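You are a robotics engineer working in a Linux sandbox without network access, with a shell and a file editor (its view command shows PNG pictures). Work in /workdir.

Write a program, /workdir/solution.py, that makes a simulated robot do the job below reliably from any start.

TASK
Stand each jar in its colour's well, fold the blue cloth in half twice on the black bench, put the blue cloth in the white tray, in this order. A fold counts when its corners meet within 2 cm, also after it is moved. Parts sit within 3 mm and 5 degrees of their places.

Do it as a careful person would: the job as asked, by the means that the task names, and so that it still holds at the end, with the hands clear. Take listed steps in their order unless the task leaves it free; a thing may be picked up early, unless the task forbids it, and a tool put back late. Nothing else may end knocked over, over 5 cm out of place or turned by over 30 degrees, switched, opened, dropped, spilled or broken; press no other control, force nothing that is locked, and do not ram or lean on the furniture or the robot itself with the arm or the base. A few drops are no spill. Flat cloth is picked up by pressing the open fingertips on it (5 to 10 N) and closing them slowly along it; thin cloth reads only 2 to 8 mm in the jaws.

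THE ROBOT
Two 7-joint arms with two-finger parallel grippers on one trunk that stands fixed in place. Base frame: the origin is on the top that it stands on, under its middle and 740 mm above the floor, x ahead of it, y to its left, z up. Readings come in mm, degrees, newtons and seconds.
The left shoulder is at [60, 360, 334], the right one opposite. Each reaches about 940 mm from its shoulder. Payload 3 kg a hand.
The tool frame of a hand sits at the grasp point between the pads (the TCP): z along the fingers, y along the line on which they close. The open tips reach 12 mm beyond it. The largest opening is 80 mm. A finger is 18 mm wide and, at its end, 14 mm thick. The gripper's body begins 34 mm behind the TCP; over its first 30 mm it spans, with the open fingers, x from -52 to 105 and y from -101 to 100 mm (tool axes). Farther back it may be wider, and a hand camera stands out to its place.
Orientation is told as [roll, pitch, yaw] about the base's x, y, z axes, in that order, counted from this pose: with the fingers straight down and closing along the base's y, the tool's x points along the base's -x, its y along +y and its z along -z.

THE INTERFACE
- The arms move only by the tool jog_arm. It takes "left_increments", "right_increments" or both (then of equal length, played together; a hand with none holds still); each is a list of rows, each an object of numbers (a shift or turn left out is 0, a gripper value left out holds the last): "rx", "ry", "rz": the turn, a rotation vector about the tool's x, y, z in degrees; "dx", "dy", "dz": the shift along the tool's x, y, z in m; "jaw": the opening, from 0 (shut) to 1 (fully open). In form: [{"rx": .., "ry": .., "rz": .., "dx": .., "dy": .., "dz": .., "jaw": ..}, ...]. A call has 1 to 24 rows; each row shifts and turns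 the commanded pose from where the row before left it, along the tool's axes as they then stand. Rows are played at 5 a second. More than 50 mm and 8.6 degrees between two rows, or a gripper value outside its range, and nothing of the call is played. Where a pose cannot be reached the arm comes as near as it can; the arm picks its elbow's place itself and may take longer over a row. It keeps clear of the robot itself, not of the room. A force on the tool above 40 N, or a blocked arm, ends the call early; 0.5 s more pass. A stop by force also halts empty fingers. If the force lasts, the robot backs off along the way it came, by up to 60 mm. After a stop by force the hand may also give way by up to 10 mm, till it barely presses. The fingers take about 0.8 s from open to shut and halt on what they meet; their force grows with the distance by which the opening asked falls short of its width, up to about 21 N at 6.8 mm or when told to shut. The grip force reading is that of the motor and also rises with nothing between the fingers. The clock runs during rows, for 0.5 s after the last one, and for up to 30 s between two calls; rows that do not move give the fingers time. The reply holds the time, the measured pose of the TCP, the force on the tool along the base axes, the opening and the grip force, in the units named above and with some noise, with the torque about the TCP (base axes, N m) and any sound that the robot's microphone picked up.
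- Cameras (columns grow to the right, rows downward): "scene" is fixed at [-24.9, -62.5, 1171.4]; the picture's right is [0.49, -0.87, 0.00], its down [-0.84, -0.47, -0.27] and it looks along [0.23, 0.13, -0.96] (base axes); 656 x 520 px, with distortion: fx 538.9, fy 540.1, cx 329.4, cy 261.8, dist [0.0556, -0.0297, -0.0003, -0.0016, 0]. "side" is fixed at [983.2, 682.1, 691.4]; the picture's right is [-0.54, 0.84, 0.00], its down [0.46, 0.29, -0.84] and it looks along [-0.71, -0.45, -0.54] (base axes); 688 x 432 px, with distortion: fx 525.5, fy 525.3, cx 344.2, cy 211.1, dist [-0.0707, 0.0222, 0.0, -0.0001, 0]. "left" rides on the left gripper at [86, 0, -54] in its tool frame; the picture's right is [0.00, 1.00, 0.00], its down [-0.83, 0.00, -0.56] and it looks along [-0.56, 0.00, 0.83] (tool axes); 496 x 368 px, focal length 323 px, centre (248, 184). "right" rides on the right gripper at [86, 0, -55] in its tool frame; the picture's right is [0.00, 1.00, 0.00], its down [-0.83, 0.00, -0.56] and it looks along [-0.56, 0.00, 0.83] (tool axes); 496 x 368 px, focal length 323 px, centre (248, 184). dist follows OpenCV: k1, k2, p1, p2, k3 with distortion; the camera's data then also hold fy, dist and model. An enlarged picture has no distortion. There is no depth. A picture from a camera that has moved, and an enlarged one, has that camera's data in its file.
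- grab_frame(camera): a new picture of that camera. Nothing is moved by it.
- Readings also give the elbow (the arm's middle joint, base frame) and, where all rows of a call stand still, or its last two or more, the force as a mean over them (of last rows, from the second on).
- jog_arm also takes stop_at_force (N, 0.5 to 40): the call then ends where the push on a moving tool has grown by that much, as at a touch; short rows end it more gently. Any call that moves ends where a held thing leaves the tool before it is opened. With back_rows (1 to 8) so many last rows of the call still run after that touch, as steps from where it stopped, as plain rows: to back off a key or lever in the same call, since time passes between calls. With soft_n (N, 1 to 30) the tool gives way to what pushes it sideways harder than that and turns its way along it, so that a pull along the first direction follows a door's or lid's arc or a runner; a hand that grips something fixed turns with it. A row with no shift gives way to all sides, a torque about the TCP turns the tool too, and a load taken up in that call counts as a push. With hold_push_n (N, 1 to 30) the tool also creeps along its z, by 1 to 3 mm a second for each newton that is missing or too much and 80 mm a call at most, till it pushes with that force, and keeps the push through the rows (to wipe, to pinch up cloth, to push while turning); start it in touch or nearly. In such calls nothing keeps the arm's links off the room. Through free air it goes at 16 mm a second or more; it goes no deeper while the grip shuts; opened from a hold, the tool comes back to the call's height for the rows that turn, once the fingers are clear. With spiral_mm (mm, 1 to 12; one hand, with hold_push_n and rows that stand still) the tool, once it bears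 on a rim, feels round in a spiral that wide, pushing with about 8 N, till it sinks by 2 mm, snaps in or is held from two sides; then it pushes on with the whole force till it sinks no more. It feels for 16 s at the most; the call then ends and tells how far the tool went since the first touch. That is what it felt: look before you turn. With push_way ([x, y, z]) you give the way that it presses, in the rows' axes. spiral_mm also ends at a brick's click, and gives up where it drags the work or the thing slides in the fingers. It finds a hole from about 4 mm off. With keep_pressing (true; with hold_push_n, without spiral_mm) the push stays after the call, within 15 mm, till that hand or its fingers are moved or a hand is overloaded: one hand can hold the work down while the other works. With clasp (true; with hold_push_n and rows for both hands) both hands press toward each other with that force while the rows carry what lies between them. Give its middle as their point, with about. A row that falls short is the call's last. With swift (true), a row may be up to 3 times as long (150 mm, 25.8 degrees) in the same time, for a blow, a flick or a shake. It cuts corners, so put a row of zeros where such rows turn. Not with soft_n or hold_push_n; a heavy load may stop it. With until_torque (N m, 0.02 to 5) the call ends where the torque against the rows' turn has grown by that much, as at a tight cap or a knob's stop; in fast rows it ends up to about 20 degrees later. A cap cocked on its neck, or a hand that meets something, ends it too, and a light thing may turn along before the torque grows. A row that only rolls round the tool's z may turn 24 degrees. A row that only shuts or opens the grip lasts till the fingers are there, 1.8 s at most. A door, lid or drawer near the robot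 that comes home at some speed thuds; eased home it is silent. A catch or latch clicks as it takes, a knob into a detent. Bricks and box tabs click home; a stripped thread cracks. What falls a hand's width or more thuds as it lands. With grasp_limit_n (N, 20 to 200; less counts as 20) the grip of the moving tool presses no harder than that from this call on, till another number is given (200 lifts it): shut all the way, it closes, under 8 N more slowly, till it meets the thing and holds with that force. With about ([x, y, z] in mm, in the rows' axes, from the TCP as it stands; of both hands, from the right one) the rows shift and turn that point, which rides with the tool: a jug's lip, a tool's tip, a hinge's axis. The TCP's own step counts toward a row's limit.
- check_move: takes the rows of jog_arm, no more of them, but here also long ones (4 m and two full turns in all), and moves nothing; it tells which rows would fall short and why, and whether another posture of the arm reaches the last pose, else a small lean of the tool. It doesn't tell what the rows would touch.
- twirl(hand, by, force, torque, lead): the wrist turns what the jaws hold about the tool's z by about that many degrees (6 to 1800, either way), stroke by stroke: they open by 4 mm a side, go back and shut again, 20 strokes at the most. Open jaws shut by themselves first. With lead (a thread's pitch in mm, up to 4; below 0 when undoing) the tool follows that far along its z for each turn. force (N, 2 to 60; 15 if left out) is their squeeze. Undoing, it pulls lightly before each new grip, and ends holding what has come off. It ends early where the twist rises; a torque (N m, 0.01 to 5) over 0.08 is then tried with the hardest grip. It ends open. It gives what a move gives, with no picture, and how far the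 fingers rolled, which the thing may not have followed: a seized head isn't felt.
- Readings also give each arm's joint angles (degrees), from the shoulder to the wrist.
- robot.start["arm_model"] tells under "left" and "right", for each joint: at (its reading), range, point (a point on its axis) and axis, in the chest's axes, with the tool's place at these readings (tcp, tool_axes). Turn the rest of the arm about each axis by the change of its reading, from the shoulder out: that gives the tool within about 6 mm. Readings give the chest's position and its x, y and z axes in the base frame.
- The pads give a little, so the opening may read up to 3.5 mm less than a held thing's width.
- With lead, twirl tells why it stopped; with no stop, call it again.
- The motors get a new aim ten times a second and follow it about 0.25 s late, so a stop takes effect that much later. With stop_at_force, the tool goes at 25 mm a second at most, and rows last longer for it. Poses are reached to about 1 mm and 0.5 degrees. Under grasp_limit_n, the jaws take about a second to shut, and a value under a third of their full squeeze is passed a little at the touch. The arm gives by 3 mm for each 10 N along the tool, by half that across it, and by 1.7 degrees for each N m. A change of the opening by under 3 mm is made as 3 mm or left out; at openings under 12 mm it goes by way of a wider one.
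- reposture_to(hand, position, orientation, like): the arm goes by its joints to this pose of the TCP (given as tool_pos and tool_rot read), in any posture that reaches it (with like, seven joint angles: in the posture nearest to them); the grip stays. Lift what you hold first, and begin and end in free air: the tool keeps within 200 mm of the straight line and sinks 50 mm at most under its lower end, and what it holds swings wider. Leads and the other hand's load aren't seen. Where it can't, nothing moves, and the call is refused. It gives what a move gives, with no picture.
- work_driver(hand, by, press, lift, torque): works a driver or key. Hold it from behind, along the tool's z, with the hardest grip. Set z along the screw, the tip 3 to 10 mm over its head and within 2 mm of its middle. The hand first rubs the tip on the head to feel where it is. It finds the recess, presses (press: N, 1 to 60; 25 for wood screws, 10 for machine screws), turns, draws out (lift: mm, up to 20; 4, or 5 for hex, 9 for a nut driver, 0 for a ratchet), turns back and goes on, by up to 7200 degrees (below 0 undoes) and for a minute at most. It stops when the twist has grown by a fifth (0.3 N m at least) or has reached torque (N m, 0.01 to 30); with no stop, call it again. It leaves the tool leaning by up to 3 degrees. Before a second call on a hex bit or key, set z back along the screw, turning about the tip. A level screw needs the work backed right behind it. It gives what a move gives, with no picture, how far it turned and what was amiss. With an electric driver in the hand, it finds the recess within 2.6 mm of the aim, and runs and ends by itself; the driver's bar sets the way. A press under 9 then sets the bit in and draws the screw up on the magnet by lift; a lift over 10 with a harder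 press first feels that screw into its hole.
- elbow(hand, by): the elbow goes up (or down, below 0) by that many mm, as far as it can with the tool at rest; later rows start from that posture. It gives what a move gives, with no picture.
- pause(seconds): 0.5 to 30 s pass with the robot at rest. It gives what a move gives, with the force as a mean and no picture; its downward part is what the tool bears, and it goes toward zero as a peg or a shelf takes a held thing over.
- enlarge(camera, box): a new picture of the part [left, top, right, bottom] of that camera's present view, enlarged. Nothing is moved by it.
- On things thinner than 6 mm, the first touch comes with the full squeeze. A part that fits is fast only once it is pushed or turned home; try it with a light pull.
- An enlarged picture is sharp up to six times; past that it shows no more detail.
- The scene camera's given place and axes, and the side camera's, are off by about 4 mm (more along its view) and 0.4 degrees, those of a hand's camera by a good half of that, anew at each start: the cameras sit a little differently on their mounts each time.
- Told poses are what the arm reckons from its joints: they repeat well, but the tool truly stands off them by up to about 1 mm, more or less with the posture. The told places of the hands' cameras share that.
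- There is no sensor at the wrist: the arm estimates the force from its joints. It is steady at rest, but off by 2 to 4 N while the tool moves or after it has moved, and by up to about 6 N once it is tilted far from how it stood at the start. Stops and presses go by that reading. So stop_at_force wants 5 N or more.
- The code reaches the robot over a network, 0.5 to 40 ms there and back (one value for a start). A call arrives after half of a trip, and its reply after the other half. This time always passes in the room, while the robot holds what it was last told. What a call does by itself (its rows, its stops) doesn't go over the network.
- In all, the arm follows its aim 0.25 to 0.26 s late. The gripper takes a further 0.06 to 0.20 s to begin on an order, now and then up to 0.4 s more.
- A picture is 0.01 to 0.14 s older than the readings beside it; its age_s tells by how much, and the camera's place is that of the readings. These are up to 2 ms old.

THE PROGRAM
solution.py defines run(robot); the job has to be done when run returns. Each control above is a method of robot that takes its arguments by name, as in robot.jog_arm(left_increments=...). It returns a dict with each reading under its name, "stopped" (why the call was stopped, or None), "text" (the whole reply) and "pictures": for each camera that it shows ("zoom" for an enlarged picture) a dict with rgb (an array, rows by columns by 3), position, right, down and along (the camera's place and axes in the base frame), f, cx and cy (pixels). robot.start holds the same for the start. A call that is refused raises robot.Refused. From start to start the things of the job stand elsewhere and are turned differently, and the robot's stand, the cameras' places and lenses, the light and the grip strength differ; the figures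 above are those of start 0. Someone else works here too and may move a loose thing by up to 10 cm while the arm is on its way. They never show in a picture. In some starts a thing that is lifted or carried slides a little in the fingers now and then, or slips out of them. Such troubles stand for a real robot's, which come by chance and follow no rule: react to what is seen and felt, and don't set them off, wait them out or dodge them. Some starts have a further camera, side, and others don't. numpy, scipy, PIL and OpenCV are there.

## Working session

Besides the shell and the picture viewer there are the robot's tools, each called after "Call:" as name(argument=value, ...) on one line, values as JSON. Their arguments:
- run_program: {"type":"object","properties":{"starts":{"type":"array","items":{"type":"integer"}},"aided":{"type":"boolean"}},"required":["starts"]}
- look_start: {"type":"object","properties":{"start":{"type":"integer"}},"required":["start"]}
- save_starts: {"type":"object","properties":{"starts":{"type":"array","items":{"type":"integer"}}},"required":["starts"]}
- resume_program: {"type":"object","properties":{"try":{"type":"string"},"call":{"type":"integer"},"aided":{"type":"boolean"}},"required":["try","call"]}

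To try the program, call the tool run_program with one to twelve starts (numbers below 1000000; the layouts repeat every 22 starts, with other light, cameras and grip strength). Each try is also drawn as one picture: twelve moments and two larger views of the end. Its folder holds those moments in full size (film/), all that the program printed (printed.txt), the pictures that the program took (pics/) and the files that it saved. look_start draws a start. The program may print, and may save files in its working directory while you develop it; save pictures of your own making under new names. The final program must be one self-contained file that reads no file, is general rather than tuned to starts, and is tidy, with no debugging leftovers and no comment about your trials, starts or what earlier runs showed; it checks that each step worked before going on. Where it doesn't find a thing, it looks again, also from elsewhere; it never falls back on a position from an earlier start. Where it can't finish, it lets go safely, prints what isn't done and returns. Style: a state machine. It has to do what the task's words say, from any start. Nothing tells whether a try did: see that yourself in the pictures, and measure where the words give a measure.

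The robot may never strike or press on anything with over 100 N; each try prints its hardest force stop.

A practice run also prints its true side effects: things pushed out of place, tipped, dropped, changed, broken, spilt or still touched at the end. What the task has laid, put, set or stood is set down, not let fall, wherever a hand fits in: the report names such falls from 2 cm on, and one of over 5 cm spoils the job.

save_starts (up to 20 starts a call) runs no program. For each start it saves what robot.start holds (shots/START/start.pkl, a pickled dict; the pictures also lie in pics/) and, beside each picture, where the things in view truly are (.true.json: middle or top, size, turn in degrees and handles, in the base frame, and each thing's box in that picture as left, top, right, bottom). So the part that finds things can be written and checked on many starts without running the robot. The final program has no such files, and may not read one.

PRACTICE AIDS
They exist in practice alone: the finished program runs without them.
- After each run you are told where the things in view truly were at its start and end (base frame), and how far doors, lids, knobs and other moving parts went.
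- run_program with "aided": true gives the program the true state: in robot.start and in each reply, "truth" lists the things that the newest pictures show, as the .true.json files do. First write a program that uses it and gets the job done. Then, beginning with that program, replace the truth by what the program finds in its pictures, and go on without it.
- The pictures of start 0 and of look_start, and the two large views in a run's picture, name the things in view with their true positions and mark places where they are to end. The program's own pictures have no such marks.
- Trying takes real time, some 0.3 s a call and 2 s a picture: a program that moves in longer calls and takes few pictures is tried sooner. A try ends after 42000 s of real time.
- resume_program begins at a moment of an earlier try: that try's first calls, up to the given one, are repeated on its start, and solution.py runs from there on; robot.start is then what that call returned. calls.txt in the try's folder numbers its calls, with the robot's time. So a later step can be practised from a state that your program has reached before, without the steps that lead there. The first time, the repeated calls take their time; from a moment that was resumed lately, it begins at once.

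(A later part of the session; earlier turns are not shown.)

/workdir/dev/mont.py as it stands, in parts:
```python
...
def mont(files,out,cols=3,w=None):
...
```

```bash
cd /workdir; cat src/20_view.py src/30_arms.py
```

```text
# ---------------------------------------------------------------- pictures

class View:
    """One picture with its camera; `fix` corrects the camera's told place and axes."""

    def __init__(self, picture, fix=np.zeros(6)):
        self.picture = picture
        self.rgb = picture["rgb"]
        self.size = np.array(self.rgb.shape[1::-1])
        self.focal = np.array([picture["f"], picture.get("fy", picture["f"])])
        self.middle = np.array([picture["cx"], picture["cy"]]) - 0.5
        self.dist = np.asarray(picture.get("dist", np.zeros(5)), float)
        axes = np.column_stack([picture["right"], picture["down"], picture["along"]])
        self.place = np.asarray(picture["position"], float) + axes @ fix[:3]
        self.axes = axes @ Rotation.from_rotvec(fix[3:], degrees=True).as_matrix()
        self._hsv = None

    def project(self, points):
        local = (np.atleast_2d(points) - self.place) @ self.axes
        flat = local[:, :2] / np.maximum(local[:, 2:], 1e-3)
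        if self.dist.any():
            rays = np.column_stack([flat, np.ones(len(flat))])
            flat = cv2.projectPoints(rays, np.zeros(3), np.zeros(3), np.eye(3), self.dist)[0][:, 0]
        return self.middle + self.focal * flat

    def rays(self, pixels):
        flat = (np.atleast_2d(pixels).astype(float) - self.middle) / self.focal
        if self.dist.any():
            flat = cv2.undistortPoints(flat[:, None], np.eye(3), self.dist)[:, 0]
        return np.column_stack([flat, np.ones(len(flat))]) @ self.axes.T

    def on_level(self, pixels, z):
        """Where the rays through these pixels meet the level plane at height z."""
        rays = self.rays(pixels)
        return self.place + rays * ((z - self.place[2]) / np.minimum(rays[:, 2], -1e-3))[:, None]

    def shows(self, pixels, margin=1.0):
        return np.all((pixels >= margin) & (pixels <= self.size - 1 - margin), axis=-1)

    @property
    def hsv(self):
        """Hue, saturation and value after the colour cast is taken out."""
        if self._hsv is None:
            rgb = cv2.GaussianBlur(self.rgb.astype(np.float32), (0, 0), 0.6)
            pixels = rgb[::3, ::3].reshape(-1, 3)
            high, low = pixels.max(1), pixels.min(1)
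            grey = pixels[(high - low < 0.35 * high) & (high > 30) & (high < 235)]
            cast = np.median(grey / grey.mean(1, keepdims=True), 0) if len(grey) > 50 else 1.0
            self._hsv = cv2.cvtColor((rgb / cast / 255).astype(np.float32), cv2.COLOR_RGB2HSV)
        return self._hsv

    def mask(self, colour):
        hue, saturation, value = np.moveaxis(self.hsv, 2, 0)
        near = np.abs(wrapped(hue - HUES[colour])) < 22
        if colour == "blue":
            return near & (saturation > 0.3) & (saturation * value > 0.05)
        return near & (saturation > 0.22) & (saturation * value > 0.09)

    def outlines(self, colour, least=12):
        mask = cv2.morphologyEx(self.mask(colour).astype(np.uint8), cv2.MORPH_CLOSE, np.ones((3, 3)))
        found, _ = cv2.findContours(mask, cv2.RETR_EXTERNAL, cv2.CHAIN_APPROX_NONE)
        return [c[:, 0].astype(float) for c in found if len(c) >= least]

    def value_at(self, points):
        pixels = self.project(points)
        pixels = np.rint(pixels[self.shows(pixels)]).astype(int)
        return self.hsv[pixels[:, 1], pixels[:, 0]]


FAN = np.array([towards(a) for a in range(0, 360, 10)])


def fit_outline(view, outline, model, guess, extra=lambda q: ()):
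    """Fits a convex shape, model(parameters) -> points, to an outline by its extent in all
    directions; extra(parameters) gives further errors to keep small. Returns the parameters
    and the misfit in mm that most directions stay within."""
    reach = outline @ FAN.T
    free = view.shows(outline[reach.argmax(0)])
    if free.sum() < len(FAN) / 2:
        return np.asarray(guess, float), math.inf
    seen = reach.max(0)[free]
    scale = norm(model(guess).mean(0) - view.place) / view.focal[0]

    def misfit(q):
        bleed = 0.6 + 1.4 * math.tanh(q[-1])  # of the colour past the true edge, in pixels
        gaps = (view.project(model(q[:-1])) @ FAN[free].T).max(0) + bleed - seen
        return np.concatenate([gaps * scale, extra(q[:-1]), [0.3 * q[-1]]])

    fit = least_squares(misfit, [*guess, 0.0], loss="cauchy", f_scale=0.5 + 0.5 * scale, max_nfev=30)
    return fit.x[:-1], float(np.percentile(np.abs(fit.fun[:len(seen)]), 75)) / max(1.0, scale)


def best_fit(view, colour, height, model, tolerance):
    """The place of the patch of that colour that fits model(xy) best, or None."""
    best = None
    for outline in view.outlines(colour):
        xy, misfit = fit_outline(view, outline, model, view.on_level(outline, height).mean(0)[:2])
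        if misfit < tolerance:
            best, tolerance = xy, misfit
    return best


def lid_points(top, axis=UP):
    return np.vstack([circle(top, LID_RADIUS - 0.6, axis), circle(top - axis, LID_RADIUS, axis),
                      circle(top - LID_HEIGHT * axis, LID_RADIUS, axis)])


def find_ring(view, colour):
    """The middle of that colour's well, or None."""
    return best_fit(view, colour, HOLDER_TOP, lambda xy: circle([*xy, HOLDER_TOP], RING_RADIUS), 0.7)


def find_lid(view, colour, top=JAR_HEIGHT):
    """The axis of that colour's jar if it stands upright with its top at that height."""
    return best_fit(view, colour, top, lambda xy: lid_points(np.array([*xy, top])), 1.2)


def find_held_jar(view, colour, pose):
    """The middle of the foot and the upward axis of the jar in the fingers, or None."""
    across = pose.R[:, 1]
    near = np.cross(across, UP) * np.sign(np.cross(across, UP) @ (view.place - pose.p))
    expected = pose.p + (JAR_HEIGHT - JAR_GRIP_Z) * UP
    pixel = view.project(expected)[0]
    outlines = [o for o in view.outlines(colour, 120) if norm(o.mean(0) - pixel) < 70]
    if not outlines:
        return None

    def placed(q):
        lean = math.radians(q[3])
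        return expected + q[0] * near + q[1] * across + q[2] * UP, UP * math.cos(lean) - near * math.sin(lean)

    def foot_edge(q, length=JAR_HEIGHT):
        top, axis = placed(q)
        return top - length * axis + BODY_RADIUS * unit(near - (near @ axis) * axis)

    outline, model = max(outlines, key=len), lambda q: lid_points(*placed(q))
    q, misfit = fit_outline(view, outline, model, np.zeros(4), lambda q: [q[3]])
    if misfit > 1.5:
        return None
    lengths = np.arange(JAR_HEIGHT - 14, JAR_HEIGHT + 14, 0.5)
    brightness = view.value_at([foot_edge(q, length) for length in lengths])[:, 2]
    if len(brightness) == len(lengths):
        dark = np.flatnonzero(brightness < 0.7 * np.median(brightness[:8]))
        if len(dark) and dark[0] > 8:
            row = view.project(foot_edge(q, lengths[dark[0]] - 0.25))[0, 1]
            q, _ = fit_outline(view, outline, model, q,
                               lambda q: [0.1 * q[3]] + [0.3 * (view.project(foot_edge(q))[0, 1] - row)] * 6)
    top, axis = placed(q)
    return top - JAR_HEIGHT * axis, axis


def calibrated(pictures):
    """The correction of a hand's camera that makes its views of the wells agree."""
    sightings = []
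    for picture in pictures:
        view = View(picture)
        for colour in JAR_COLOURS:
            xy = find_ring(view, colour)
            if xy is not None and view.shows(view.project(circle([*xy, HOLDER_TOP], RING_RADIUS))).all():
                sightings.append((colour, picture, xy, view.project([*xy, HOLDER_TOP])))
    colours = sorted({s[0] for s in sightings})
    if len(sightings) < len(colours) + 4:
        return None

    def misfit(q):
        wells = dict(zip(colours, q[6:].reshape(-1, 2)))
        gaps = [View(picture, q[:6]).on_level(pixel, HOLDER_TOP)[0, :2] - wells[colour]
                for colour, picture, _, pixel in sightings]
        return np.concatenate([np.ravel(gaps) / 0.5, q[:3] / 2.5, q[3:6] / 0.25])

    guess = [np.mean([s[2] for s in sightings if s[0] == c], 0) for c in colours]
    fit = least_squares(misfit, np.concatenate([np.zeros(6), *guess]))
    return fit.x[:6] if np.abs(fit.fun).max() < 4 else None


# ---------------------------------------------------------------- moving

def increment(start, end):
    shift = start.R.T @ (end.p - start.p) / 1000.0
    turn = Rotation.from_matrix(start.R.T @ end.R).as_rotvec(degrees=True)
    return dict(zip(("dx", "dy", "dz", "rx", "ry", "rz"), map(float, (*shift, *turn))))


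def between(start, end, count):
    shares = np.arange(1, count + 1) / count
    turns = Slerp([0, 1], Rotation.from_matrix([start.R, end.R]))(shares).as_matrix()
    return [Pose(start.p + s * (end.p - start.p), R) for s, R in zip(shares, turns)]


class Arms:
    """Both arms and their cameras, driven by poses in the base frame."""

    def __init__(self, robot):
        self.robot = robot
        self.readings = dict(robot.start)
        self.aim = {hand: self.pose(hand) for hand in HANDS}
        self.fix = {}

    def pose(self, hand):
        roll, pitch, yaw = self.readings[hand + "_tool_rot"]
        return Pose(np.array(self.readings[hand + "_tool_pos"], float), attitude(yaw, pitch, roll))

    def opening(self, hand):
        return self.readings[hand + "_opening"]

    def note(self, reply):
        """Keeps a reply's readings; an aim that was not reached gives way to the true pose."""
        self.readings.update(reply)
        for hand in HANDS:
            pose, aim = self.pose(hand), self.aim[hand]
            if norm(pose.p - aim.p) > 1.5 or angle_between(pose.R, aim.R) > 0.8:
                self.aim[hand] = pose
        DEV.reply(self, reply)  # DEV
        return reply["stopped"]

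    def look(self, camera):
        reply = self.robot.grab_frame(camera=camera)
        DEV.picture(self, camera, reply)  # DEV
        return View(reply["pictures"][camera], self.fix.get(camera, np.zeros(6)))

    def can_reach(self, ways):
        """Whether each hand in {hand: [poses]} can follow its way from where it is."""
        rows = {hand + "_increments": [increment(a, b) for a, b in zip([self.aim[hand]] + way, way)]
                for hand, way in ways.items()}
        reply = self.robot.check_move(**rows)
        DEV.log("   check", reply["text"][:150]) if "short" in reply["text"] else None  # DEV
        return not any("fall short" in key for key in reply)

    def play(self, ways, step=48.0, opening=None, **options):
        """Takes the hands together through their poses, at most `step` mm a row.
        Returns why the robot stopped early, or None."""
        tracks = {hand: [self.aim[hand]] for hand in ways}
        for leg in zip(*ways.values()):
            ends = dict(zip(ways, leg))
            count = max(max(norm(end.p - tracks[hand][-1].p) / step,
                            angle_between(end.R, tracks[hand][-1].R) / 8.4)
                        for hand, end in ends.items())
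            for hand, end in ends.items():
                tracks[hand] += between(tracks[hand][-1], end, max(1, math.ceil(count - 1e-6)))
        rows = {hand: [increment(a, b) for a, b in zip(track, track[1:])]
                for hand, track in tracks.items()}
        if opening is not None:
            for hand in rows:
                rows[hand][0]["jaw"] = opening / FULL_OPENING
        total = len(next(iter(rows.values())))
        for first in range(0, total, 24):
            last = min(first + 24, total)
            for hand in rows:
                self.aim[hand] = tracks[hand][last]
            call = {hand + "_increments": rows[hand][first:last] for hand in rows}
            stopped = self.note(self.robot.jog_arm(**call, **options))
            if stopped:
                return stopped
            if any(norm(self.pose(hand).p - tracks[hand][last].p) > 8 for hand in rows):
                return "fell short"
        return None

    def move(self, ways, **options):
        stopped = self.play(ways, **options)
        if stopped:
            raise Trouble("a move ended early: %s" % stopped)

    def go(self, hand, *poses, **options):
        self.move({hand: list(poses)}, **options)

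    def feel(self, hand, pose, force):
        """Moves gently towards the pose; tells whether something was met on the way."""
        return bool(self.play({hand: [pose]}, step=5.0, stop_at_force=force))

    def grip(self, opening, *hands):
        rows = {hand + "_increments": [{"jaw": opening / FULL_OPENING}] for hand in hands}
        self.note(self.robot.jog_arm(**rows))

    def wait(self, seconds):
        self.note(self.robot.pause(seconds=seconds))
```

```bash
cd /workdir; cat dev/build.py dev/devlog.py dev/lib.py dev/mont.py dev/x1.py dev/t_held.py
```

```text
import sys,glob,re
final='final' in sys.argv
extra=[a for a in sys.argv[1:] if a.endswith('.py')]
txt=''.join(open(f).read() for f in sorted(glob.glob('/workdir/src/*.py')))
if final:
    txt=''.join(l for l in txt.splitlines(True) if not l.rstrip().endswith('# DEV'))
else:
    txt=txt.replace('HANDS = (','import sys; sys.path.insert(0,"/workdir/dev")\nfrom devlog import DEV\nHANDS = (',1)
    for e in extra: txt+='\n\n'+open(e).read()
open('/workdir/solution.py','w').write(txt.rstrip()+'\n')
compile(txt,'solution.py','exec')
import pickle, time, numpy as np
class _Dev:
    def __init__(s):
        s.f=open('log.txt','w',buffering=1); s.n=0; s.t=time.time(); s.truth={}; s.pk=open('pics.pkl','wb')
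    def log(s,*a):
        with np.printoptions(precision=1,suppress=True,linewidth=200): print(*a,file=s.f)
    def reply(s,arms,r):
        t=time.time(); L=arms.readings
        s.log('  t%.1f (%.0fs)'%(L['clock'],t-s.t),*[f"{h[0].upper()} {np.round(L[h+'_tool_pos']).astype(int).tolist()}{np.round(L[h+'_tool_rot']).astype(int).tolist()} F{np.round(L[h+'_wrist_force']).astype(int).tolist()} o{L[h+'_opening']} q{np.round(L[h+'_joint angles']).astype(int).tolist()}".replace(', ',',') for h in ('left','right')],r['stopped'] or '', *[f'{k}={r[k]}' for k in r if 'sound' in k or 'short' in k or 'heard' in k]); s.t=t
    def picture(s,arms,cam,r):
        for t in r.get('truth',[]): s.truth[t['name']]=t
        pickle.dump(dict(cam=cam,pic=r['pictures'][cam],fix=arms.fix.get(cam,np.zeros(6)),truth=r.get('truth'),read={k:v for k,v in arms.readings.items() if k.startswith(('left_','right_','clock'))}),s.pk); s.pk.flush()
        c=[t for t in r.get('truth',[]) if 'cloth' in t['name']]
        s.log('  pic',s.n,cam,*([np.array(c[0]['own_corners']).astype(int).tolist(),c[0]['top_z'],c[0]['lies_open']] if c else [])); s.n+=1
DEV=_Dev()
import glob,pickle,sys,types
import numpy as np
class _N:
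    truth={}
    def __getattr__(s,k): return lambda *a,**k: None
S=types.ModuleType('S'); S.DEV=_N()
exec(compile(''.join(open(f).read() for f in sorted(glob.glob('/workdir/src/*.py'))),'src','exec'),S.__dict__)
def pics(run):
    out=[]
    with open(run+'/pics.pkl','rb') as f:
        while True:
            try: out.append(pickle.load(f))
            except Exception: return out
def view(d): return S.View(d['pic'],d['fix'])
import sys,cv2,numpy as np,os
def mont(files,out,cols=3,w=None):
    ims=[cv2.imread(f) if isinstance(f,str) else f for f in files]
    w=w or max(i.shape[1] for i in ims)
    ims2=[]
    for f,i in zip(files,ims):
        i=cv2.resize(i,(w,int(i.shape[0]*w/i.shape[1])),interpolation=cv2.INTER_AREA if i.shape[1]>w else cv2.INTER_CUBIC)
        if isinstance(f,str): cv2.putText(i,os.path.basename(f)[:-4],(4,16),0,0.5,(0,255,255),1)
        ims2.append(i)
    h=max(i.shape[0] for i in ims2)
    ims2=[np.pad(i,((0,h-i.shape[0]),(0,0),(0,0))) for i in ims2]
    while len(ims2)%cols: ims2.append(np.zeros_like(ims2[0]))
    cv2.imwrite(out,np.vstack([np.hstack(ims2[k:k+cols]) for k in range(0,len(ims2),cols)]))
if __name__=='__main__':
    mont(sys.argv[3:],'/workdir/view/m.png',int(sys.argv[1]),int(sys.argv[2]))
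PARK = {"left": at((470, 450), 520, attitude(0)), "right": at((470, -450), 520, attitude(0))}
def run(robot):
    A=Arms(robot)
    A.move({"left":[at((440,200),360,attitude(-20,34))],"right":[at((440,-110),360,attitude(0,34))]})
    v=A.look('right')
    wells={c:find_ring(v,c) for c in JAR_COLOURS}; jars={c:find_lid(v,c) for c in JAR_COLOURS}
    DEV.log(wells,jars)
    W=[w for w in wells.values() if w is not None]
    mid=np.append(np.mean(W,0),24)
    A.go('right',PARK['right'])
    P=[]
    for yaw,pitch,d in ((-30,34,260),(-80,30,200),(-130,15,200)):
        p=looking_at(mid,d,yaw,pitch)
        if A.can_reach({'left':[p]}):
            A.go('left',p); P.append(A.look('left').picture)
    A.fix['left']=calibrated(P); DEV.log('fix',A.fix)
    wells={c:np.mean([w for w in [find_ring(View(p,A.fix['left']),c) for p in P] if w is not None],0) for c in JAR_COLOURS}
    DEV.log(wells)
    names=dict(purple='rough',red='coarse',yellow='medium',green='fine')
    for k,c in enumerate(JAR_COLOURS):
        xy=jars[c] if jars[c] is not None else np.array(DEV.truth[names[c]+' paste jar']['centre'][:2])
        for yaw in (-90,-60,-120,-30,-150,0):
            R=attitude(yaw); Rw=attitude(-120)
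            if A.can_reach({'left':[at(A.aim['left'].p,130,A.aim['left'].R),at(xy,130,R),at(xy,38,R),at(xy,100,R),at(wells[c],100,Rw),at(wells[c],40,Rw)]}): break
        else:
            DEV.log('NO WAY',c); continue
        A.go('left',at(A.aim['left'].p,130,A.aim['left'].R),at(xy,130,R),at(xy,80,R),opening=60)
        xy=find_lid(A.look('left'),c); DEV.log(c,xy)
        if xy is None: continue
        A.go('left',at(xy,60,R)); A.feel('left',at(xy,38,R),8)
        v=A.look('left'); DEV.log('between',find_lid(v,c))
        A.grip(0,'left'); A.look('left')
        A.go('left',at(xy,100,R)); A.look('left')
        w=wells[c]+[[0,0],[1.5,0],[0,2.5],[3.5,0]][k]
        A.go('left',at(w,100,Rw),at(w,75,Rw)); v=A.look('left'); DEV.log('ring',find_ring(v,c))
        A.go('left',at(w,66,Rw)); A.feel('left',at(w,34,Rw),7); A.look('left')
        if A.pose('left').p[2]>52:
            A.note(robot.jog_arm(left_increments=[{}]*3,hold_push_n=8,spiral_mm=6)); DEV.log(A.readings['text'][-400:]); A.look('left')
        A.grip(46,'left')
        A.go('left',at(A.pose('left').p,130,Rw)); A.look('left')
        DEV.log({k:(t['centre'],t['tilt']) for k,t in DEV.truth.items() if 'jar' in k})
from lib import *
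C=dict(rough='purple',coarse='red',medium='yellow',fine='green')
E=[]
for r in sorted(glob.glob('/workdir/runs/'+sys.argv[1]+'_*')):
    o=[]
    for d in pics(r):
        R=d['read']
        if d['cam']=='left' and 28<R['left_opening']<36 and R['left_tool_pos'][2]>66:
            ro=R['left_tool_rot']; pose=S.Pose(np.array(R['left_tool_pos']),S.attitude(ro[2],ro[1],ro[0]))
            J=[t for t in d['truth'] if 'jar' in t['name'] and t['centre'][2]>35]
            if not J: continue
            h=S.find_held_jar(view(d),C[J[0]['name'].split()[0]],pose)
            if h is None: o.append(None); continue
            c=h[0]+22*h[1]; e=pose.R.T@(c-J[0]['centre']); off=pose.R.T@(c-pose.p); tilt=np.degrees(np.arcsin(h[1]@pose.R[:,0]))
            o.append('%.1f,%.1f/%.0f(%d)'%(off[0],off[1],tilt,J[0]['tilt'])); E.append([*e,tilt])
    print(r[-7:],o)
print(np.mean(E,0),np.std(E,0))
```

View /workdir/start0/pics/000_scene.png

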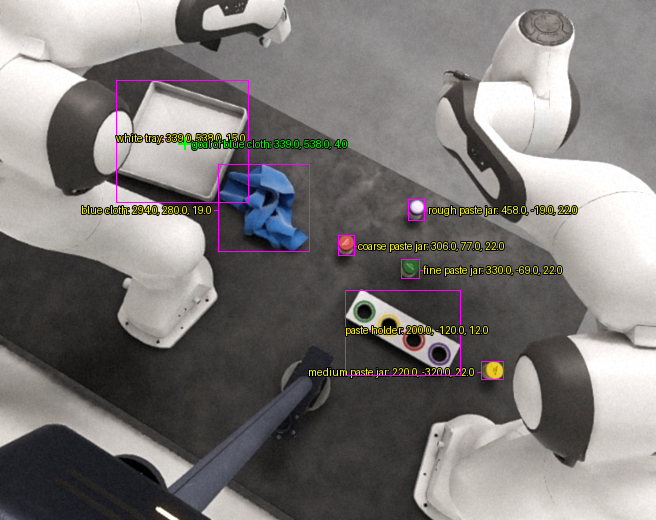

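```bash
cd /workdir; cat shots/2/pics/*scene*.true.json | head -150; ls runs/005_start2 runs/005_start2/pics; cat runs/005_start2/calls.txt | head -40
```

```text
{"time_s": 0.0, "things": [{"name": "rough paste jar", "centre": [489.0, -231.0, 22.0], "size": [34.0, 34.0, 44.0], "yaw": -152.0, "tilt": 0, "foot_top_z": [0.0, 44.0], "box": [438, 182, 457, 202]}, {"name": "coarse paste jar", "centre": [383.0, -220.0, 22.0], "size": [34.0, 34.0, 44.0], "yaw": 175.0, "tilt": 0, "foot_top_z": [0.0, 44.0], "box": [423, 227, 442, 247]}, {"name": "medium paste jar", "centre": [315.0, -358.0, 22.0], "size": [34.0, 34.0, 44.0], "yaw": 173.0, "tilt": 0, "foot_top_z": [0.0, 44.0], "box": [480, 274, 500, 292]}, {"name": "fine paste jar", "centre": [324.0, -114.0, 22.0], "size": [34.0, 34.0, 44.0], "yaw": 96.0, "tilt": 0, "foot_top_z": [0.0, 44.0], "box": [370, 243, 387, 262]}, {"name": "blue cloth", "centre": [288.0, 226.0, 20.0], "corners": [[336.0, 328.0, 2.0], [300.0, 345.0, 34.0], [217.0, 204.0, 34.0], [326.0, 103.0, 1.0]], "top_z": 65.0, "own_corners": [[326.0, 103.0, 1.0], [266.0, 227.0, 1.0], [322.0, 335.0, 3.0], [256.0, 296.0, 43.0]], "lies_open": 0.21, "box": [166, 202, 281, 266]}, {"name": "black bench", "top": [150.0, 150.0, 0.0], "size": [1290.0, 750.0], "yaw": 90.0}, {"name": "tray", "top": [296.0, 463.0, 4.0], "size": [234.0, 234.0], "yaw": 105.0}, {"name": "paste holder", "centre": [200.0, -170.0, 12.0], "size": [240.0, 70.0, 24.0], "yaw": 90.0, "tilt": 0, "foot_top_z": [0.0, 24.0], "box": [331, 286, 451, 345]}]}runs/005_start2:
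calls.txt
film
film.png
pics
printed.txt
solution.py

runs/005_start2/pics:
000_left.json
000_left.png
000_right.json
000_right.png
000_scene.json
000_scene.png
000_side.json
000_side.png
002_left.json
002_left.png
010_right.json
010_right.png
014_right.json
014_right.png
016_right.json
016_right.png
018_right.json
018_right.png
021_right.json
021_right.png
023_right.json
023_right.png
024_side.json
024_side.png
029_left.json
029_left.png
031_left.json
031_left.png
033_left.json
033_left.png
036_left.json
036_left.png
1 3.0 s jog_arm
2 3.0 s grab_frame
3 7.2 s jog_arm
4 8.4 s jog_arm
5 11.3 s jog_arm
6 15.3 s jog_arm
7 16.8 s pause
8 16.8 s grab_frame
9 19.7 s jog_arm
10 21.2 s pause
11 21.2 s grab_frame
12 24.2 s jog_arm
13 24.2 s grab_frame
14 25.6 s jog_arm
15 25.6 s grab_frame
16 27.6 s jog_arm
17 27.6 s grab_frame
18 28.3 s jog_arm
19 28.3 s grab_frame
20 28.3 s grab_frame
21 29.6 s jog_arm
22 32.8 s jog_arm
23 34.2 s pause
24 34.2 s grab_frame
25 36.0 s jog_arm
26 36.0 s grab_frame
27 37.7 s jog_arm
28 37.7 s grab_frame
29 39.4 s jog_arm
30 39.4 s grab_frame
```

View /workdir/runs/005_start2/film.png

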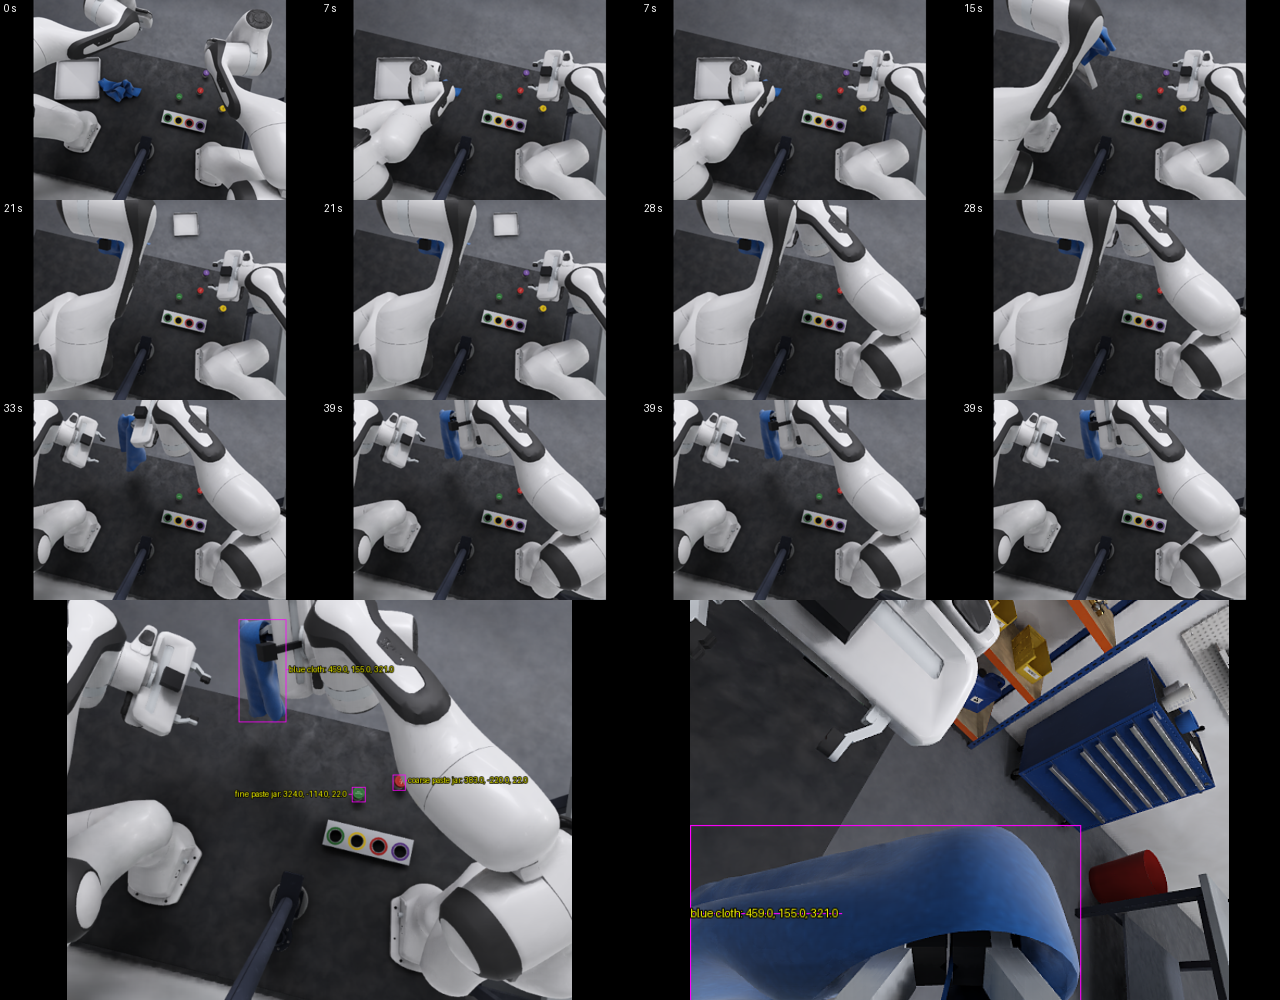

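```bash
cd /workdir; cat runs/005_start2/solution.py; cat runs/005_start2/printed.txt | cut -c1-220 | head -70
```

```text
import sys,os,time
sys.path.insert(0,'/workdir/dev')
from base import *
def run(robot):
    print(time.time())
    b=Bot(robot)
    b.move(left=([420,200,220],rpy(0,30,0)),right=([400,-200,330],rpy(0,0,90)))
    c=b.cloth('left')
    m=np.array(c['centre'])
    b.move(left=([*m[:2],100],rpy(0,0,-90)),right=([380,-220,330],rpy(0,-56,90))); b.info('hover')
    b.move(left=([*m[:2],30],None),step=20); b.info('down')
    b.jaw('left',0); b.info('shut')
    b.move(left=([380,130,560],None),step=35); b.info('lift')
    robot.pause(seconds=1)
    c=b.cloth('right')
    b.move(left=([380,130,560],rpy(0,0,0))); b.info('turn')
    robot.pause(seconds=1)
    c=b.cloth('right')
    oc=np.array(c['own_corners']); p=oc[np.argmin(oc[:,2])]+[0,0,18]
    R=rpy(0,-70,90)
    b.move(right=(p-R[:,2]*80,R)); b.info('pre')
    c=b.cloth('right')
    oc=np.array(c['own_corners']); p=oc[np.argmin(oc[:,2])]+[0,0,18]
    b.move(right=(p,R),step=20); b.info('at')
    c=b.cloth('right')
    b.jaw('right',0); b.info('shut')
    c=b.cloth('right')
    b.move(right=([380,-20,560],rpy(0,0,90)),left=([380,200,560],None),step=30); b.info('both')
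    c=b.cloth('right');c=b.cloth('side')
    b.jaw('left',80); b.info('open')
    b.move(left=([380,330,330],rpy(0,-56,-90))); b.info('view')
    robot.pause(seconds=1)
    c=b.cloth('left')
    for yaw in (45,0,-45):
        b.move(right=([380,-20,560],rpy(0,0,yaw))); b.info('turn')
        c=b.cloth('left')
    print(time.time())
1798432675.4120007
   cloth {'centre': [288.0, 226.0, 20.0], 'corners': [[336.0, 328.0, 2.0], [300.0, 345.0, 34.0], [217.0, 204.0, 34.0], [326.0, 103.0, 1.0]], 'top_z': 65.0, 'own_corners': [[326.0, 103.0, 1.0], [266.0, 227.0, 1.0], [322.0
hover t 7.2 dt 10.1 None l [287.4, 225.9, 100.4] [0.0, -0.2, -89.8] F[-0.8, -0.1, 1.2] o80.1 g0.0 r [379.4, -220.2, 330.1] [-0.2, -56.0, 90.3] F[1.5, -2.0, 0.2] o80.1 g0.1
down t 8.4 dt 9.0 None l [287.8, 225.5, 29.9] [0.0, -0.2, -89.8] F[-2.4, 2.0, 0.5] o80.1 g0.1 r [379.5, -220.2, 330.0] [-0.2, -55.9, 90.3] F[1.1, -2.3, -0.1] o80.1 g0.1
shut t 11.3 dt 9.0 None l [287.5, 226.1, 30.3] [-0.1, 0.0, -89.8] F[-0.7, 1.7, 2.1] o5.1 g38.2 r [379.4, -220.2, 330.0] [-0.2, -56.0, 90.3] F[1.3, -2.1, -0.4] o80.1 g0.0
lift t 15.3 dt 71.5 None l [379.5, 130.7, 560.1] [0.0, -0.1, -89.8] F[-0.2, -0.4, -3.4] o4.6 g37.4 r [379.4, -220.3, 330.0] [-0.2, -55.9, 90.3] F[1.0, -2.5, -0.2] o80.1 g0.0
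   cloth {'centre': [377.0, 117.0, 523.0], 'corners': [[446.0, 184.0, 534.0], [444.0, 204.0, 506.0], [294.0, 107.0, 459.0], [367.0, 15.0, 489.0]], 'top_z': 588.0, 'own_corners': [[379.0, 26.0, 456.0], [294.0, 107.0, 459.
turn t 19.7 dt 48.3 None l [378.8, 129.6, 560.1] [0.2, 0.0, -0.1] F[0.2, 1.6, 0.0] o4.4 g37.9 r [379.4, -220.2, 330.0] [-0.2, -55.9, 90.3] F[1.1, -2.3, 0.0] o80.1 g0.2
   cloth {'centre': [386.0, 126.0, 520.0], 'corners': [[477.0, 115.0, 459.0], [312.0, 196.0, 504.0], [303.0, 120.0, 463.0], [394.0, 41.0, 461.0]], 'top_z': 589.0, 'own_corners': [[471.0, 137.0, 430.0], [394.0, 41.0, 461.
pre t 24.2 dt 32.1 None l [378.8, 129.6, 560.1] [0.2, 0.1, -0.3] F[0.2, 1.6, -0.1] o4.4 g37.8 r [470.8, 61.3, 475.0] [0.2, -70.1, 89.6] F[2.1, -2.3, 0.4] o80.1 g0.0
   cloth {'centre': [386.0, 126.0, 520.0], 'corners': [[477.0, 115.0, 458.0], [312.0, 196.0, 504.0], [303.0, 120.0, 463.0], [395.0, 41.0, 462.0]], 'top_z': 589.0, 'own_corners': [[471.0, 137.0, 430.0], [395.0, 41.0, 462.
at t 25.6 dt 21.2 None l [378.7, 129.6, 560.1] [0.2, 0.0, -0.3] F[0.4, 1.7, -0.1] o4.4 g37.5 r [471.2, 136.6, 448.5] [0.3, -70.1, 89.6] F[1.7, -2.8, 0.2] o80.1 g0.1
   cloth {'centre': [386.0, 131.0, 519.0], 'corners': [[480.0, 152.0, 434.0], [312.0, 196.0, 505.0], [307.0, 102.0, 460.0], [440.0, 99.0, 507.0]], 'top_z': 589.0, 'own_corners': [[480.0, 152.0, 434.0], [371.0, 103.0, 443
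shut t 27.6 dt 21.2 None l [378.8, 129.6, 560.1] [0.2, 0.0, -0.3] F[0.3, 1.5, -0.1] o4.4 g38.1 r [471.0, 137.5, 448.3] [0.3, -70.1, 89.5] F[2.2, -2.6, 0.4] o1.8 g38.1
   cloth {'centre': [387.0, 131.0, 520.0], 'corners': [[471.0, 157.0, 448.0], [312.0, 196.0, 504.0], [307.0, 102.0, 460.0], [443.0, 96.0, 510.0]], 'top_z': 589.0, 'own_corners': [[471.0, 142.0, 435.0], [369.0, 105.0, 445
both t 28.3 dt 13.5 None l [378.6, 137.1, 559.9] [0.2, 0.0, -0.3] F[-0.3, -0.1, 0.9] o4.4 g37.9 r [471.0, 137.4, 448.2] [0.3, -70.1, 89.5] F[2.0, -2.6, 0.5] o1.8 g38.0
   cloth {'centre': [387.0, 137.0, 519.0], 'corners': [[471.0, 157.0, 448.0], [311.0, 203.0, 504.0], [307.0, 109.0, 460.0], [476.0, 115.0, 472.0]], 'top_z': 589.0, 'own_corners': [[471.0, 142.0, 435.0], [369.0, 103.0, 44
   cloth {'centre': [387.0, 137.0, 520.0], 'corners': [[471.0, 157.0, 448.0], [311.0, 203.0, 504.0], [307.0, 109.0, 460.0], [476.0, 115.0, 472.0]], 'top_z': 589.0, 'own_corners': [[471.0, 142.0, 435.0], [369.0, 103.0, 44
open t 29.6 dt 13.5 None l [378.6, 137.1, 559.4] [0.2, 0.1, 0.1] F[-1.2, 0.8, 0.5] o80.1 g0.1 r [471.0, 137.5, 448.2] [0.3, -70.1, 89.6] F[2.0, -2.8, 0.4] o1.8 g37.7
view t 32.8 dt 31.3 None l [378.6, 268.0, 328.4] [0.2, -56.3, -90.0] F[1.4, 0.7, -0.8] o80.1 g0.1 r [471.0, 137.5, 448.2] [0.3, -70.1, 89.6] F[1.6, -1.9, 0.1] o1.8 g37.9
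   cloth {'centre': [446.0, 142.0, 282.0], 'corners': [[516.0, 132.0, 237.0], [433.0, 214.0, 201.0], [376.0, 148.0, 137.0], [432.0, 74.0, 200.0]], 'top_z': 478.0, 'own_corners': [[471.0, 142.0, 435.0], [516.0, 132.0, 237
turn t 36.0 dt 17.9 None l [378.4, 267.9, 328.6] [-0.1, -56.1, -89.6] F[1.2, 0.3, -0.4] o80.1 g0.1 r [471.1, 137.1, 447.9] [62.9, -41.8, 18.7] F[1.6, -2.7, 1.5] o1.8 g37.8
   cloth {'centre': [445.0, 143.0, 298.0], 'corners': [[475.0, 187.0, 439.0], [415.0, 199.0, 128.0], [389.0, 78.0, 237.0], [482.0, 88.0, 207.0]], 'top_z': 479.0, 'own_corners': [[463.0, 142.0, 438.0], [477.0, 87.0, 255.0
turn t 37.7 dt 19.7 None l [378.4, 267.9, 328.6] [-0.1, -56.1, -89.6] F[1.3, 0.6, -0.3] o80.1 g0.1 r [470.9, 137.4, 448.0] [70.1, 0.0, 0.0] F[1.2, -2.5, 1.1] o1.8 g38.3
   cloth {'centre': [448.0, 150.0, 313.0], 'corners': [[496.0, 122.0, 273.0], [477.0, 201.0, 139.0], [412.0, 193.0, 159.0], [400.0, 96.0, 243.0]], 'top_z': 481.0, 'own_corners': [[460.0, 145.0, 445.0], [496.0, 122.0, 273
turn t 39.4 dt 19.8 None l [378.4, 267.8, 328.6] [-0.1, -56.1, -89.6] F[1.2, 0.4, -0.5] o80.1 g0.0 r [471.1, 137.4, 447.6] [62.7, 41.7, -18.7] F[2.3, -2.0, 0.2] o1.8 g38.3
   cloth {'centre': [459.0, 155.0, 321.0], 'corners': [[498.0, 202.0, 159.0], [442.0, 211.0, 140.0], [399.0, 103.0, 267.0], [493.0, 113.0, 454.0]], 'top_z': 478.0, 'own_corners': [[463.0, 148.0, 452.0], [488.0, 112.0, 28
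1798433130.2294207
```

```bash
cd /workdir; ls runs/005_start2/film; tail -c 1500 runs/005_start2/printed.txt; python3 - <<'E'
import sys; sys.path.insert(0,'dev')
from mont import mont
import cv2,glob
a=cv2.imread('runs/005_start2/pics/002_left.png')
f=sorted(glob.glob('runs/005_start2/film/*'))
mont([cv2.imread('runs/005_start2/pics/000_left.png'),a,cv2.imread('runs/005_start2/pics/000_side.png'),f[3]],'view/m.png',2,700)
E
```

```text
00_0s.png
01_7s.png
02_7s.png
03_15s.png
04_21s.png
05_21s.png
06_28s.png
07_28s.png
08_33s.png
09_39s.png
10_39s.png
11_39s.png
 435.0], [516.0, 132.0, 237.0], [407.0, 186.0, 82.0], [433.0, 214.0, 201.0]], 'lies_open': 0.13}
turn t 36.0 dt 17.9 None l [378.4, 267.9, 328.6] [-0.1, -56.1, -89.6] F[1.2, 0.3, -0.4] o80.1 g0.1 r [471.1, 137.1, 447.9] [62.9, -41.8, 18.7] F[1.6, -2.7, 1.5] o1.8 g37.8
   cloth {'centre': [445.0, 143.0, 298.0], 'corners': [[475.0, 187.0, 439.0], [415.0, 199.0, 128.0], [389.0, 78.0, 237.0], [482.0, 88.0, 207.0]], 'top_z': 479.0, 'own_corners': [[463.0, 142.0, 438.0], [477.0, 87.0, 255.0], [438.0, 208.0, 99.0], [468.0, 176.0, 205.0]], 'lies_open': 0.12}
turn t 37.7 dt 19.7 None l [378.4, 267.9, 328.6] [-0.1, -56.1, -89.6] F[1.3, 0.6, -0.3] o80.1 g0.1 r [470.9, 137.4, 448.0] [70.1, 0.0, 0.0] F[1.2, -2.5, 1.1] o1.8 g38.3
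   cloth {'centre': [448.0, 150.0, 313.0], 'corners': [[496.0, 122.0, 273.0], [477.0, 201.0, 139.0], [412.0, 193.0, 159.0], [400.0, 96.0, 243.0]], 'top_z': 481.0, 'own_corners': [[460.0, 145.0, 445.0], [496.0, 122.0, 273.0], [447.0, 210.0, 117.0], [473.0, 158.0, 216.0]], 'lies_open': 0.11}
turn t 39.4 dt 19.8 None l [378.4, 267.8, 328.6] [-0.1, -56.1, -89.6] F[1.2, 0.4, -0.5] o80.1 g0.0 r [471.1, 137.4, 447.6] [62.7, 41.7, -18.7] F[2.3, -2.0, 0.2] o1.8 g38.3
   cloth {'centre': [459.0, 155.0, 321.0], 'corners': [[498.0, 202.0, 159.0], [442.0, 211.0, 140.0], [399.0, 103.0, 267.0], [493.0, 113.0, 454.0]], 'top_z': 478.0, 'own_corners': [[463.0, 148.0, 452.0], [488.0, 112.0, 287.0], [454.0, 214.0, 126.0], [483.0, 142.0, 224.0]], 'lies_open': 0.11}
1798433130.2294207
```

View /workdir/view/m.png

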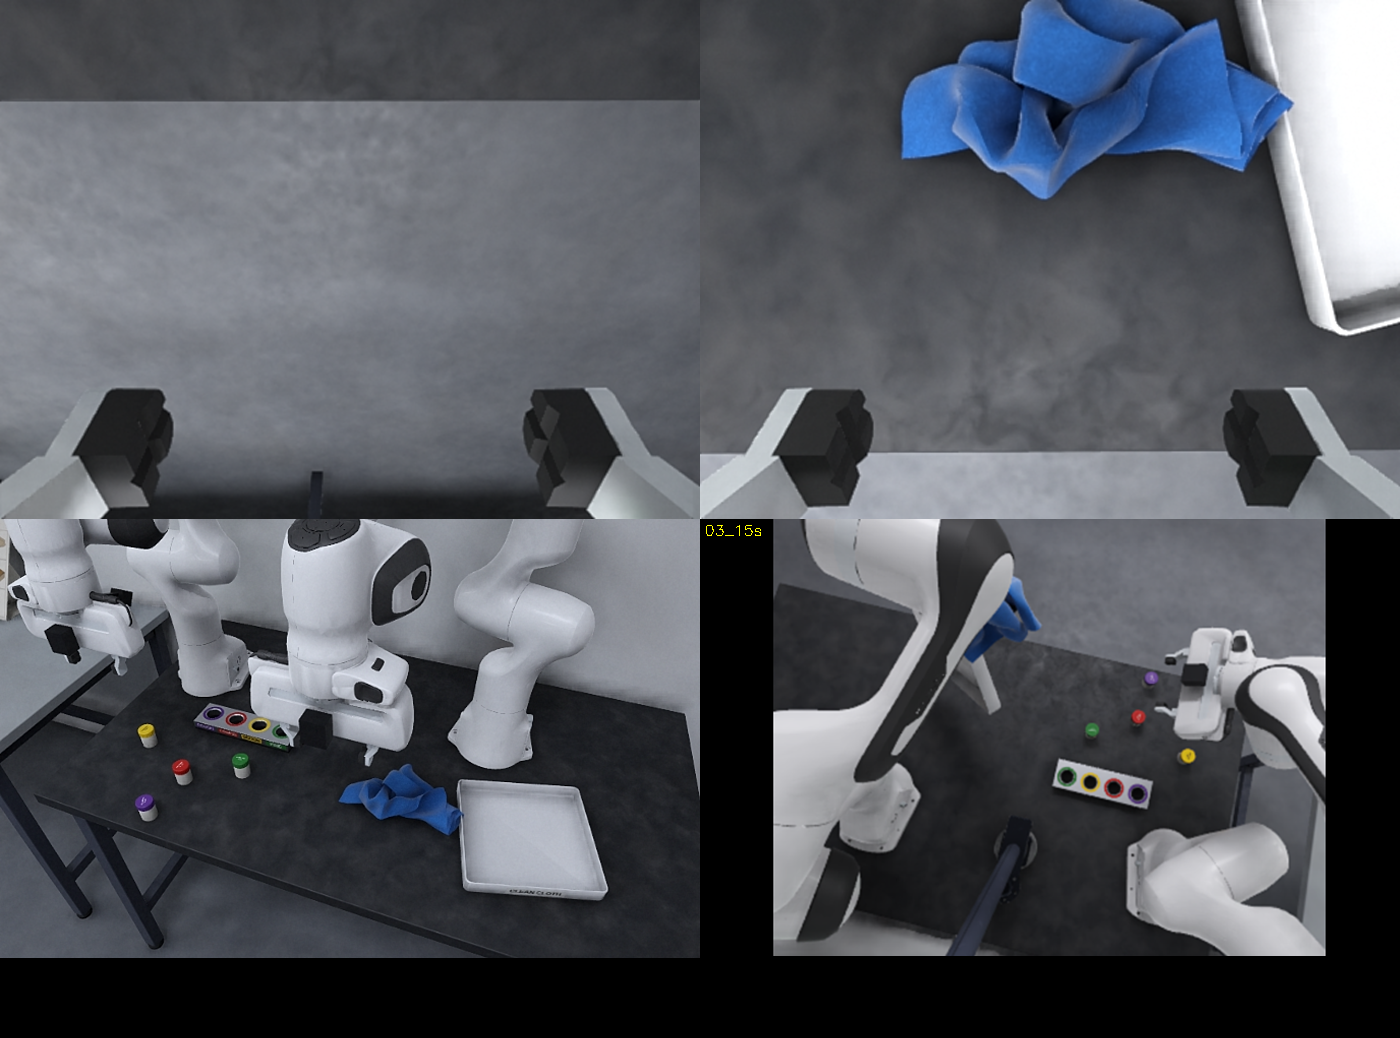

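```bash
cd /workdir; python3 - <<'E'
import sys; sys.path.insert(0,'dev')
from mont import mont
import cv2,glob,json,numpy as np
ims=[]
for s in range(22):
    best=None
    for k in (s,s+22):
        for cam in ('scene','side'):
            f=glob.glob(f'shots/{k}/pics/*{cam}.png')
            if not f: continue
            T=json.load(open(f[0][:-4]+'.true.json'))['things']
            c=[t for t in T if 'cloth' in t['name']]
            if not c: continue
            im=cv2.imread(f[0]); b=c[0]['box']
            hsv=cv2.cvtColor(im[b[1]:b[3],b[0]:b[2]],cv2.COLOR_BGR2HSV); n=((hsv[...,1]>100)&(abs(hsv[...,0].astype(int)-107)<12)).sum()
            if best is None or n>best[0]: best=(n,im,b,c[0],[t for t in T if 'tray' in t['name']])
    n,im,b,c,tr=best
    cx,cy=(b[0]+b[2])//2,(b[1]+b[3])//2
    im=np.pad(im,((100,100),(100,100),(0,0)))[cy+100-80:cy+100+80,cx+100-100:cx+100+100].copy()
    cv2.putText(im,str(s),(3,14),0,0.5,(0,255,255),1); ims.append(im)
    t=tr[0] if tr else None
    if t:
        p=np.array(t.get('top',t.get('centre'))[:2]); a=np.radians(t['yaw']); R=np.array([[np.cos(a),np.sin(a)],[-np.sin(a),np.cos(a)]])
        d=[np.abs(R@(np.array(q[:2])-p)).max()-120 for q in c['corners']+c['own_corners']]
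        print(s,t['name'],p,t['yaw'],np.round(min(d)),c['centre'])
mont(ims,'view/m.png',5,300)
E
```

```text
0 tray [339. 538.] 101.0 12.0 [294.0, 280.0, 19.0]
1 tray [295. 574.] 59.0 98.0 [354.0, 193.0, 21.0]
2 tray [296. 463.] 105.0 -5.0 [288.0, 226.0, 20.0]
3 tray [331. 557.] 84.0 128.0 [297.0, 198.0, 22.0]
4 tray [305. 498.] 55.0 59.0 [266.0, 177.0, 20.0]
5 tray [291. 564.] 98.0 116.0 [263.0, 199.0, 22.0]
6 tray [261. 575.] 99.0 114.0 [285.0, 243.0, 23.0]
7 tray [327. 513.] 88.0 22.0 [292.0, 240.0, 23.0]
8 tray [162. 574.] 71.0 84.0 [302.0, 241.0, 25.0]
9 tray [237. 580.] 106.0 101.0 [299.0, 249.0, 21.0]
10 tray [300. 508.] 86.0 91.0 [355.0, 174.0, 28.0]
11 tray [290. 522.] 58.0 42.0 [338.0, 238.0, 21.0]
12 tray [280. 550.] 103.0 121.0 [339.0, 203.0, 27.0]
13 tray [363. 520.] 82.0 79.0 [327.0, 195.0, 24.0]
14 tray [302. 518.] 85.0 36.0 [292.0, 243.0, 20.0]
15 tray [279. 529.] 110.0 176.0 [366.0, 153.0, 21.0]
16 tray [296. 545.] 61.0 67.0 [272.0, 213.0, 24.0]
17 tray [224. 579.] 117.0 148.0 [348.0, 245.0, 23.0]
18 tray [297. 576.] 87.0 122.0 [359.0, 218.0, 21.0]
19 tray [373. 504.] 91.0 41.0 [290.0, 237.0, 21.0]
20 tray [327. 533.] 80.0 18.0 [300.0, 273.0, 23.0]
21 tray [370. 554.] 81.0 62.0 [354.0, 251.0, 27.0]
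```

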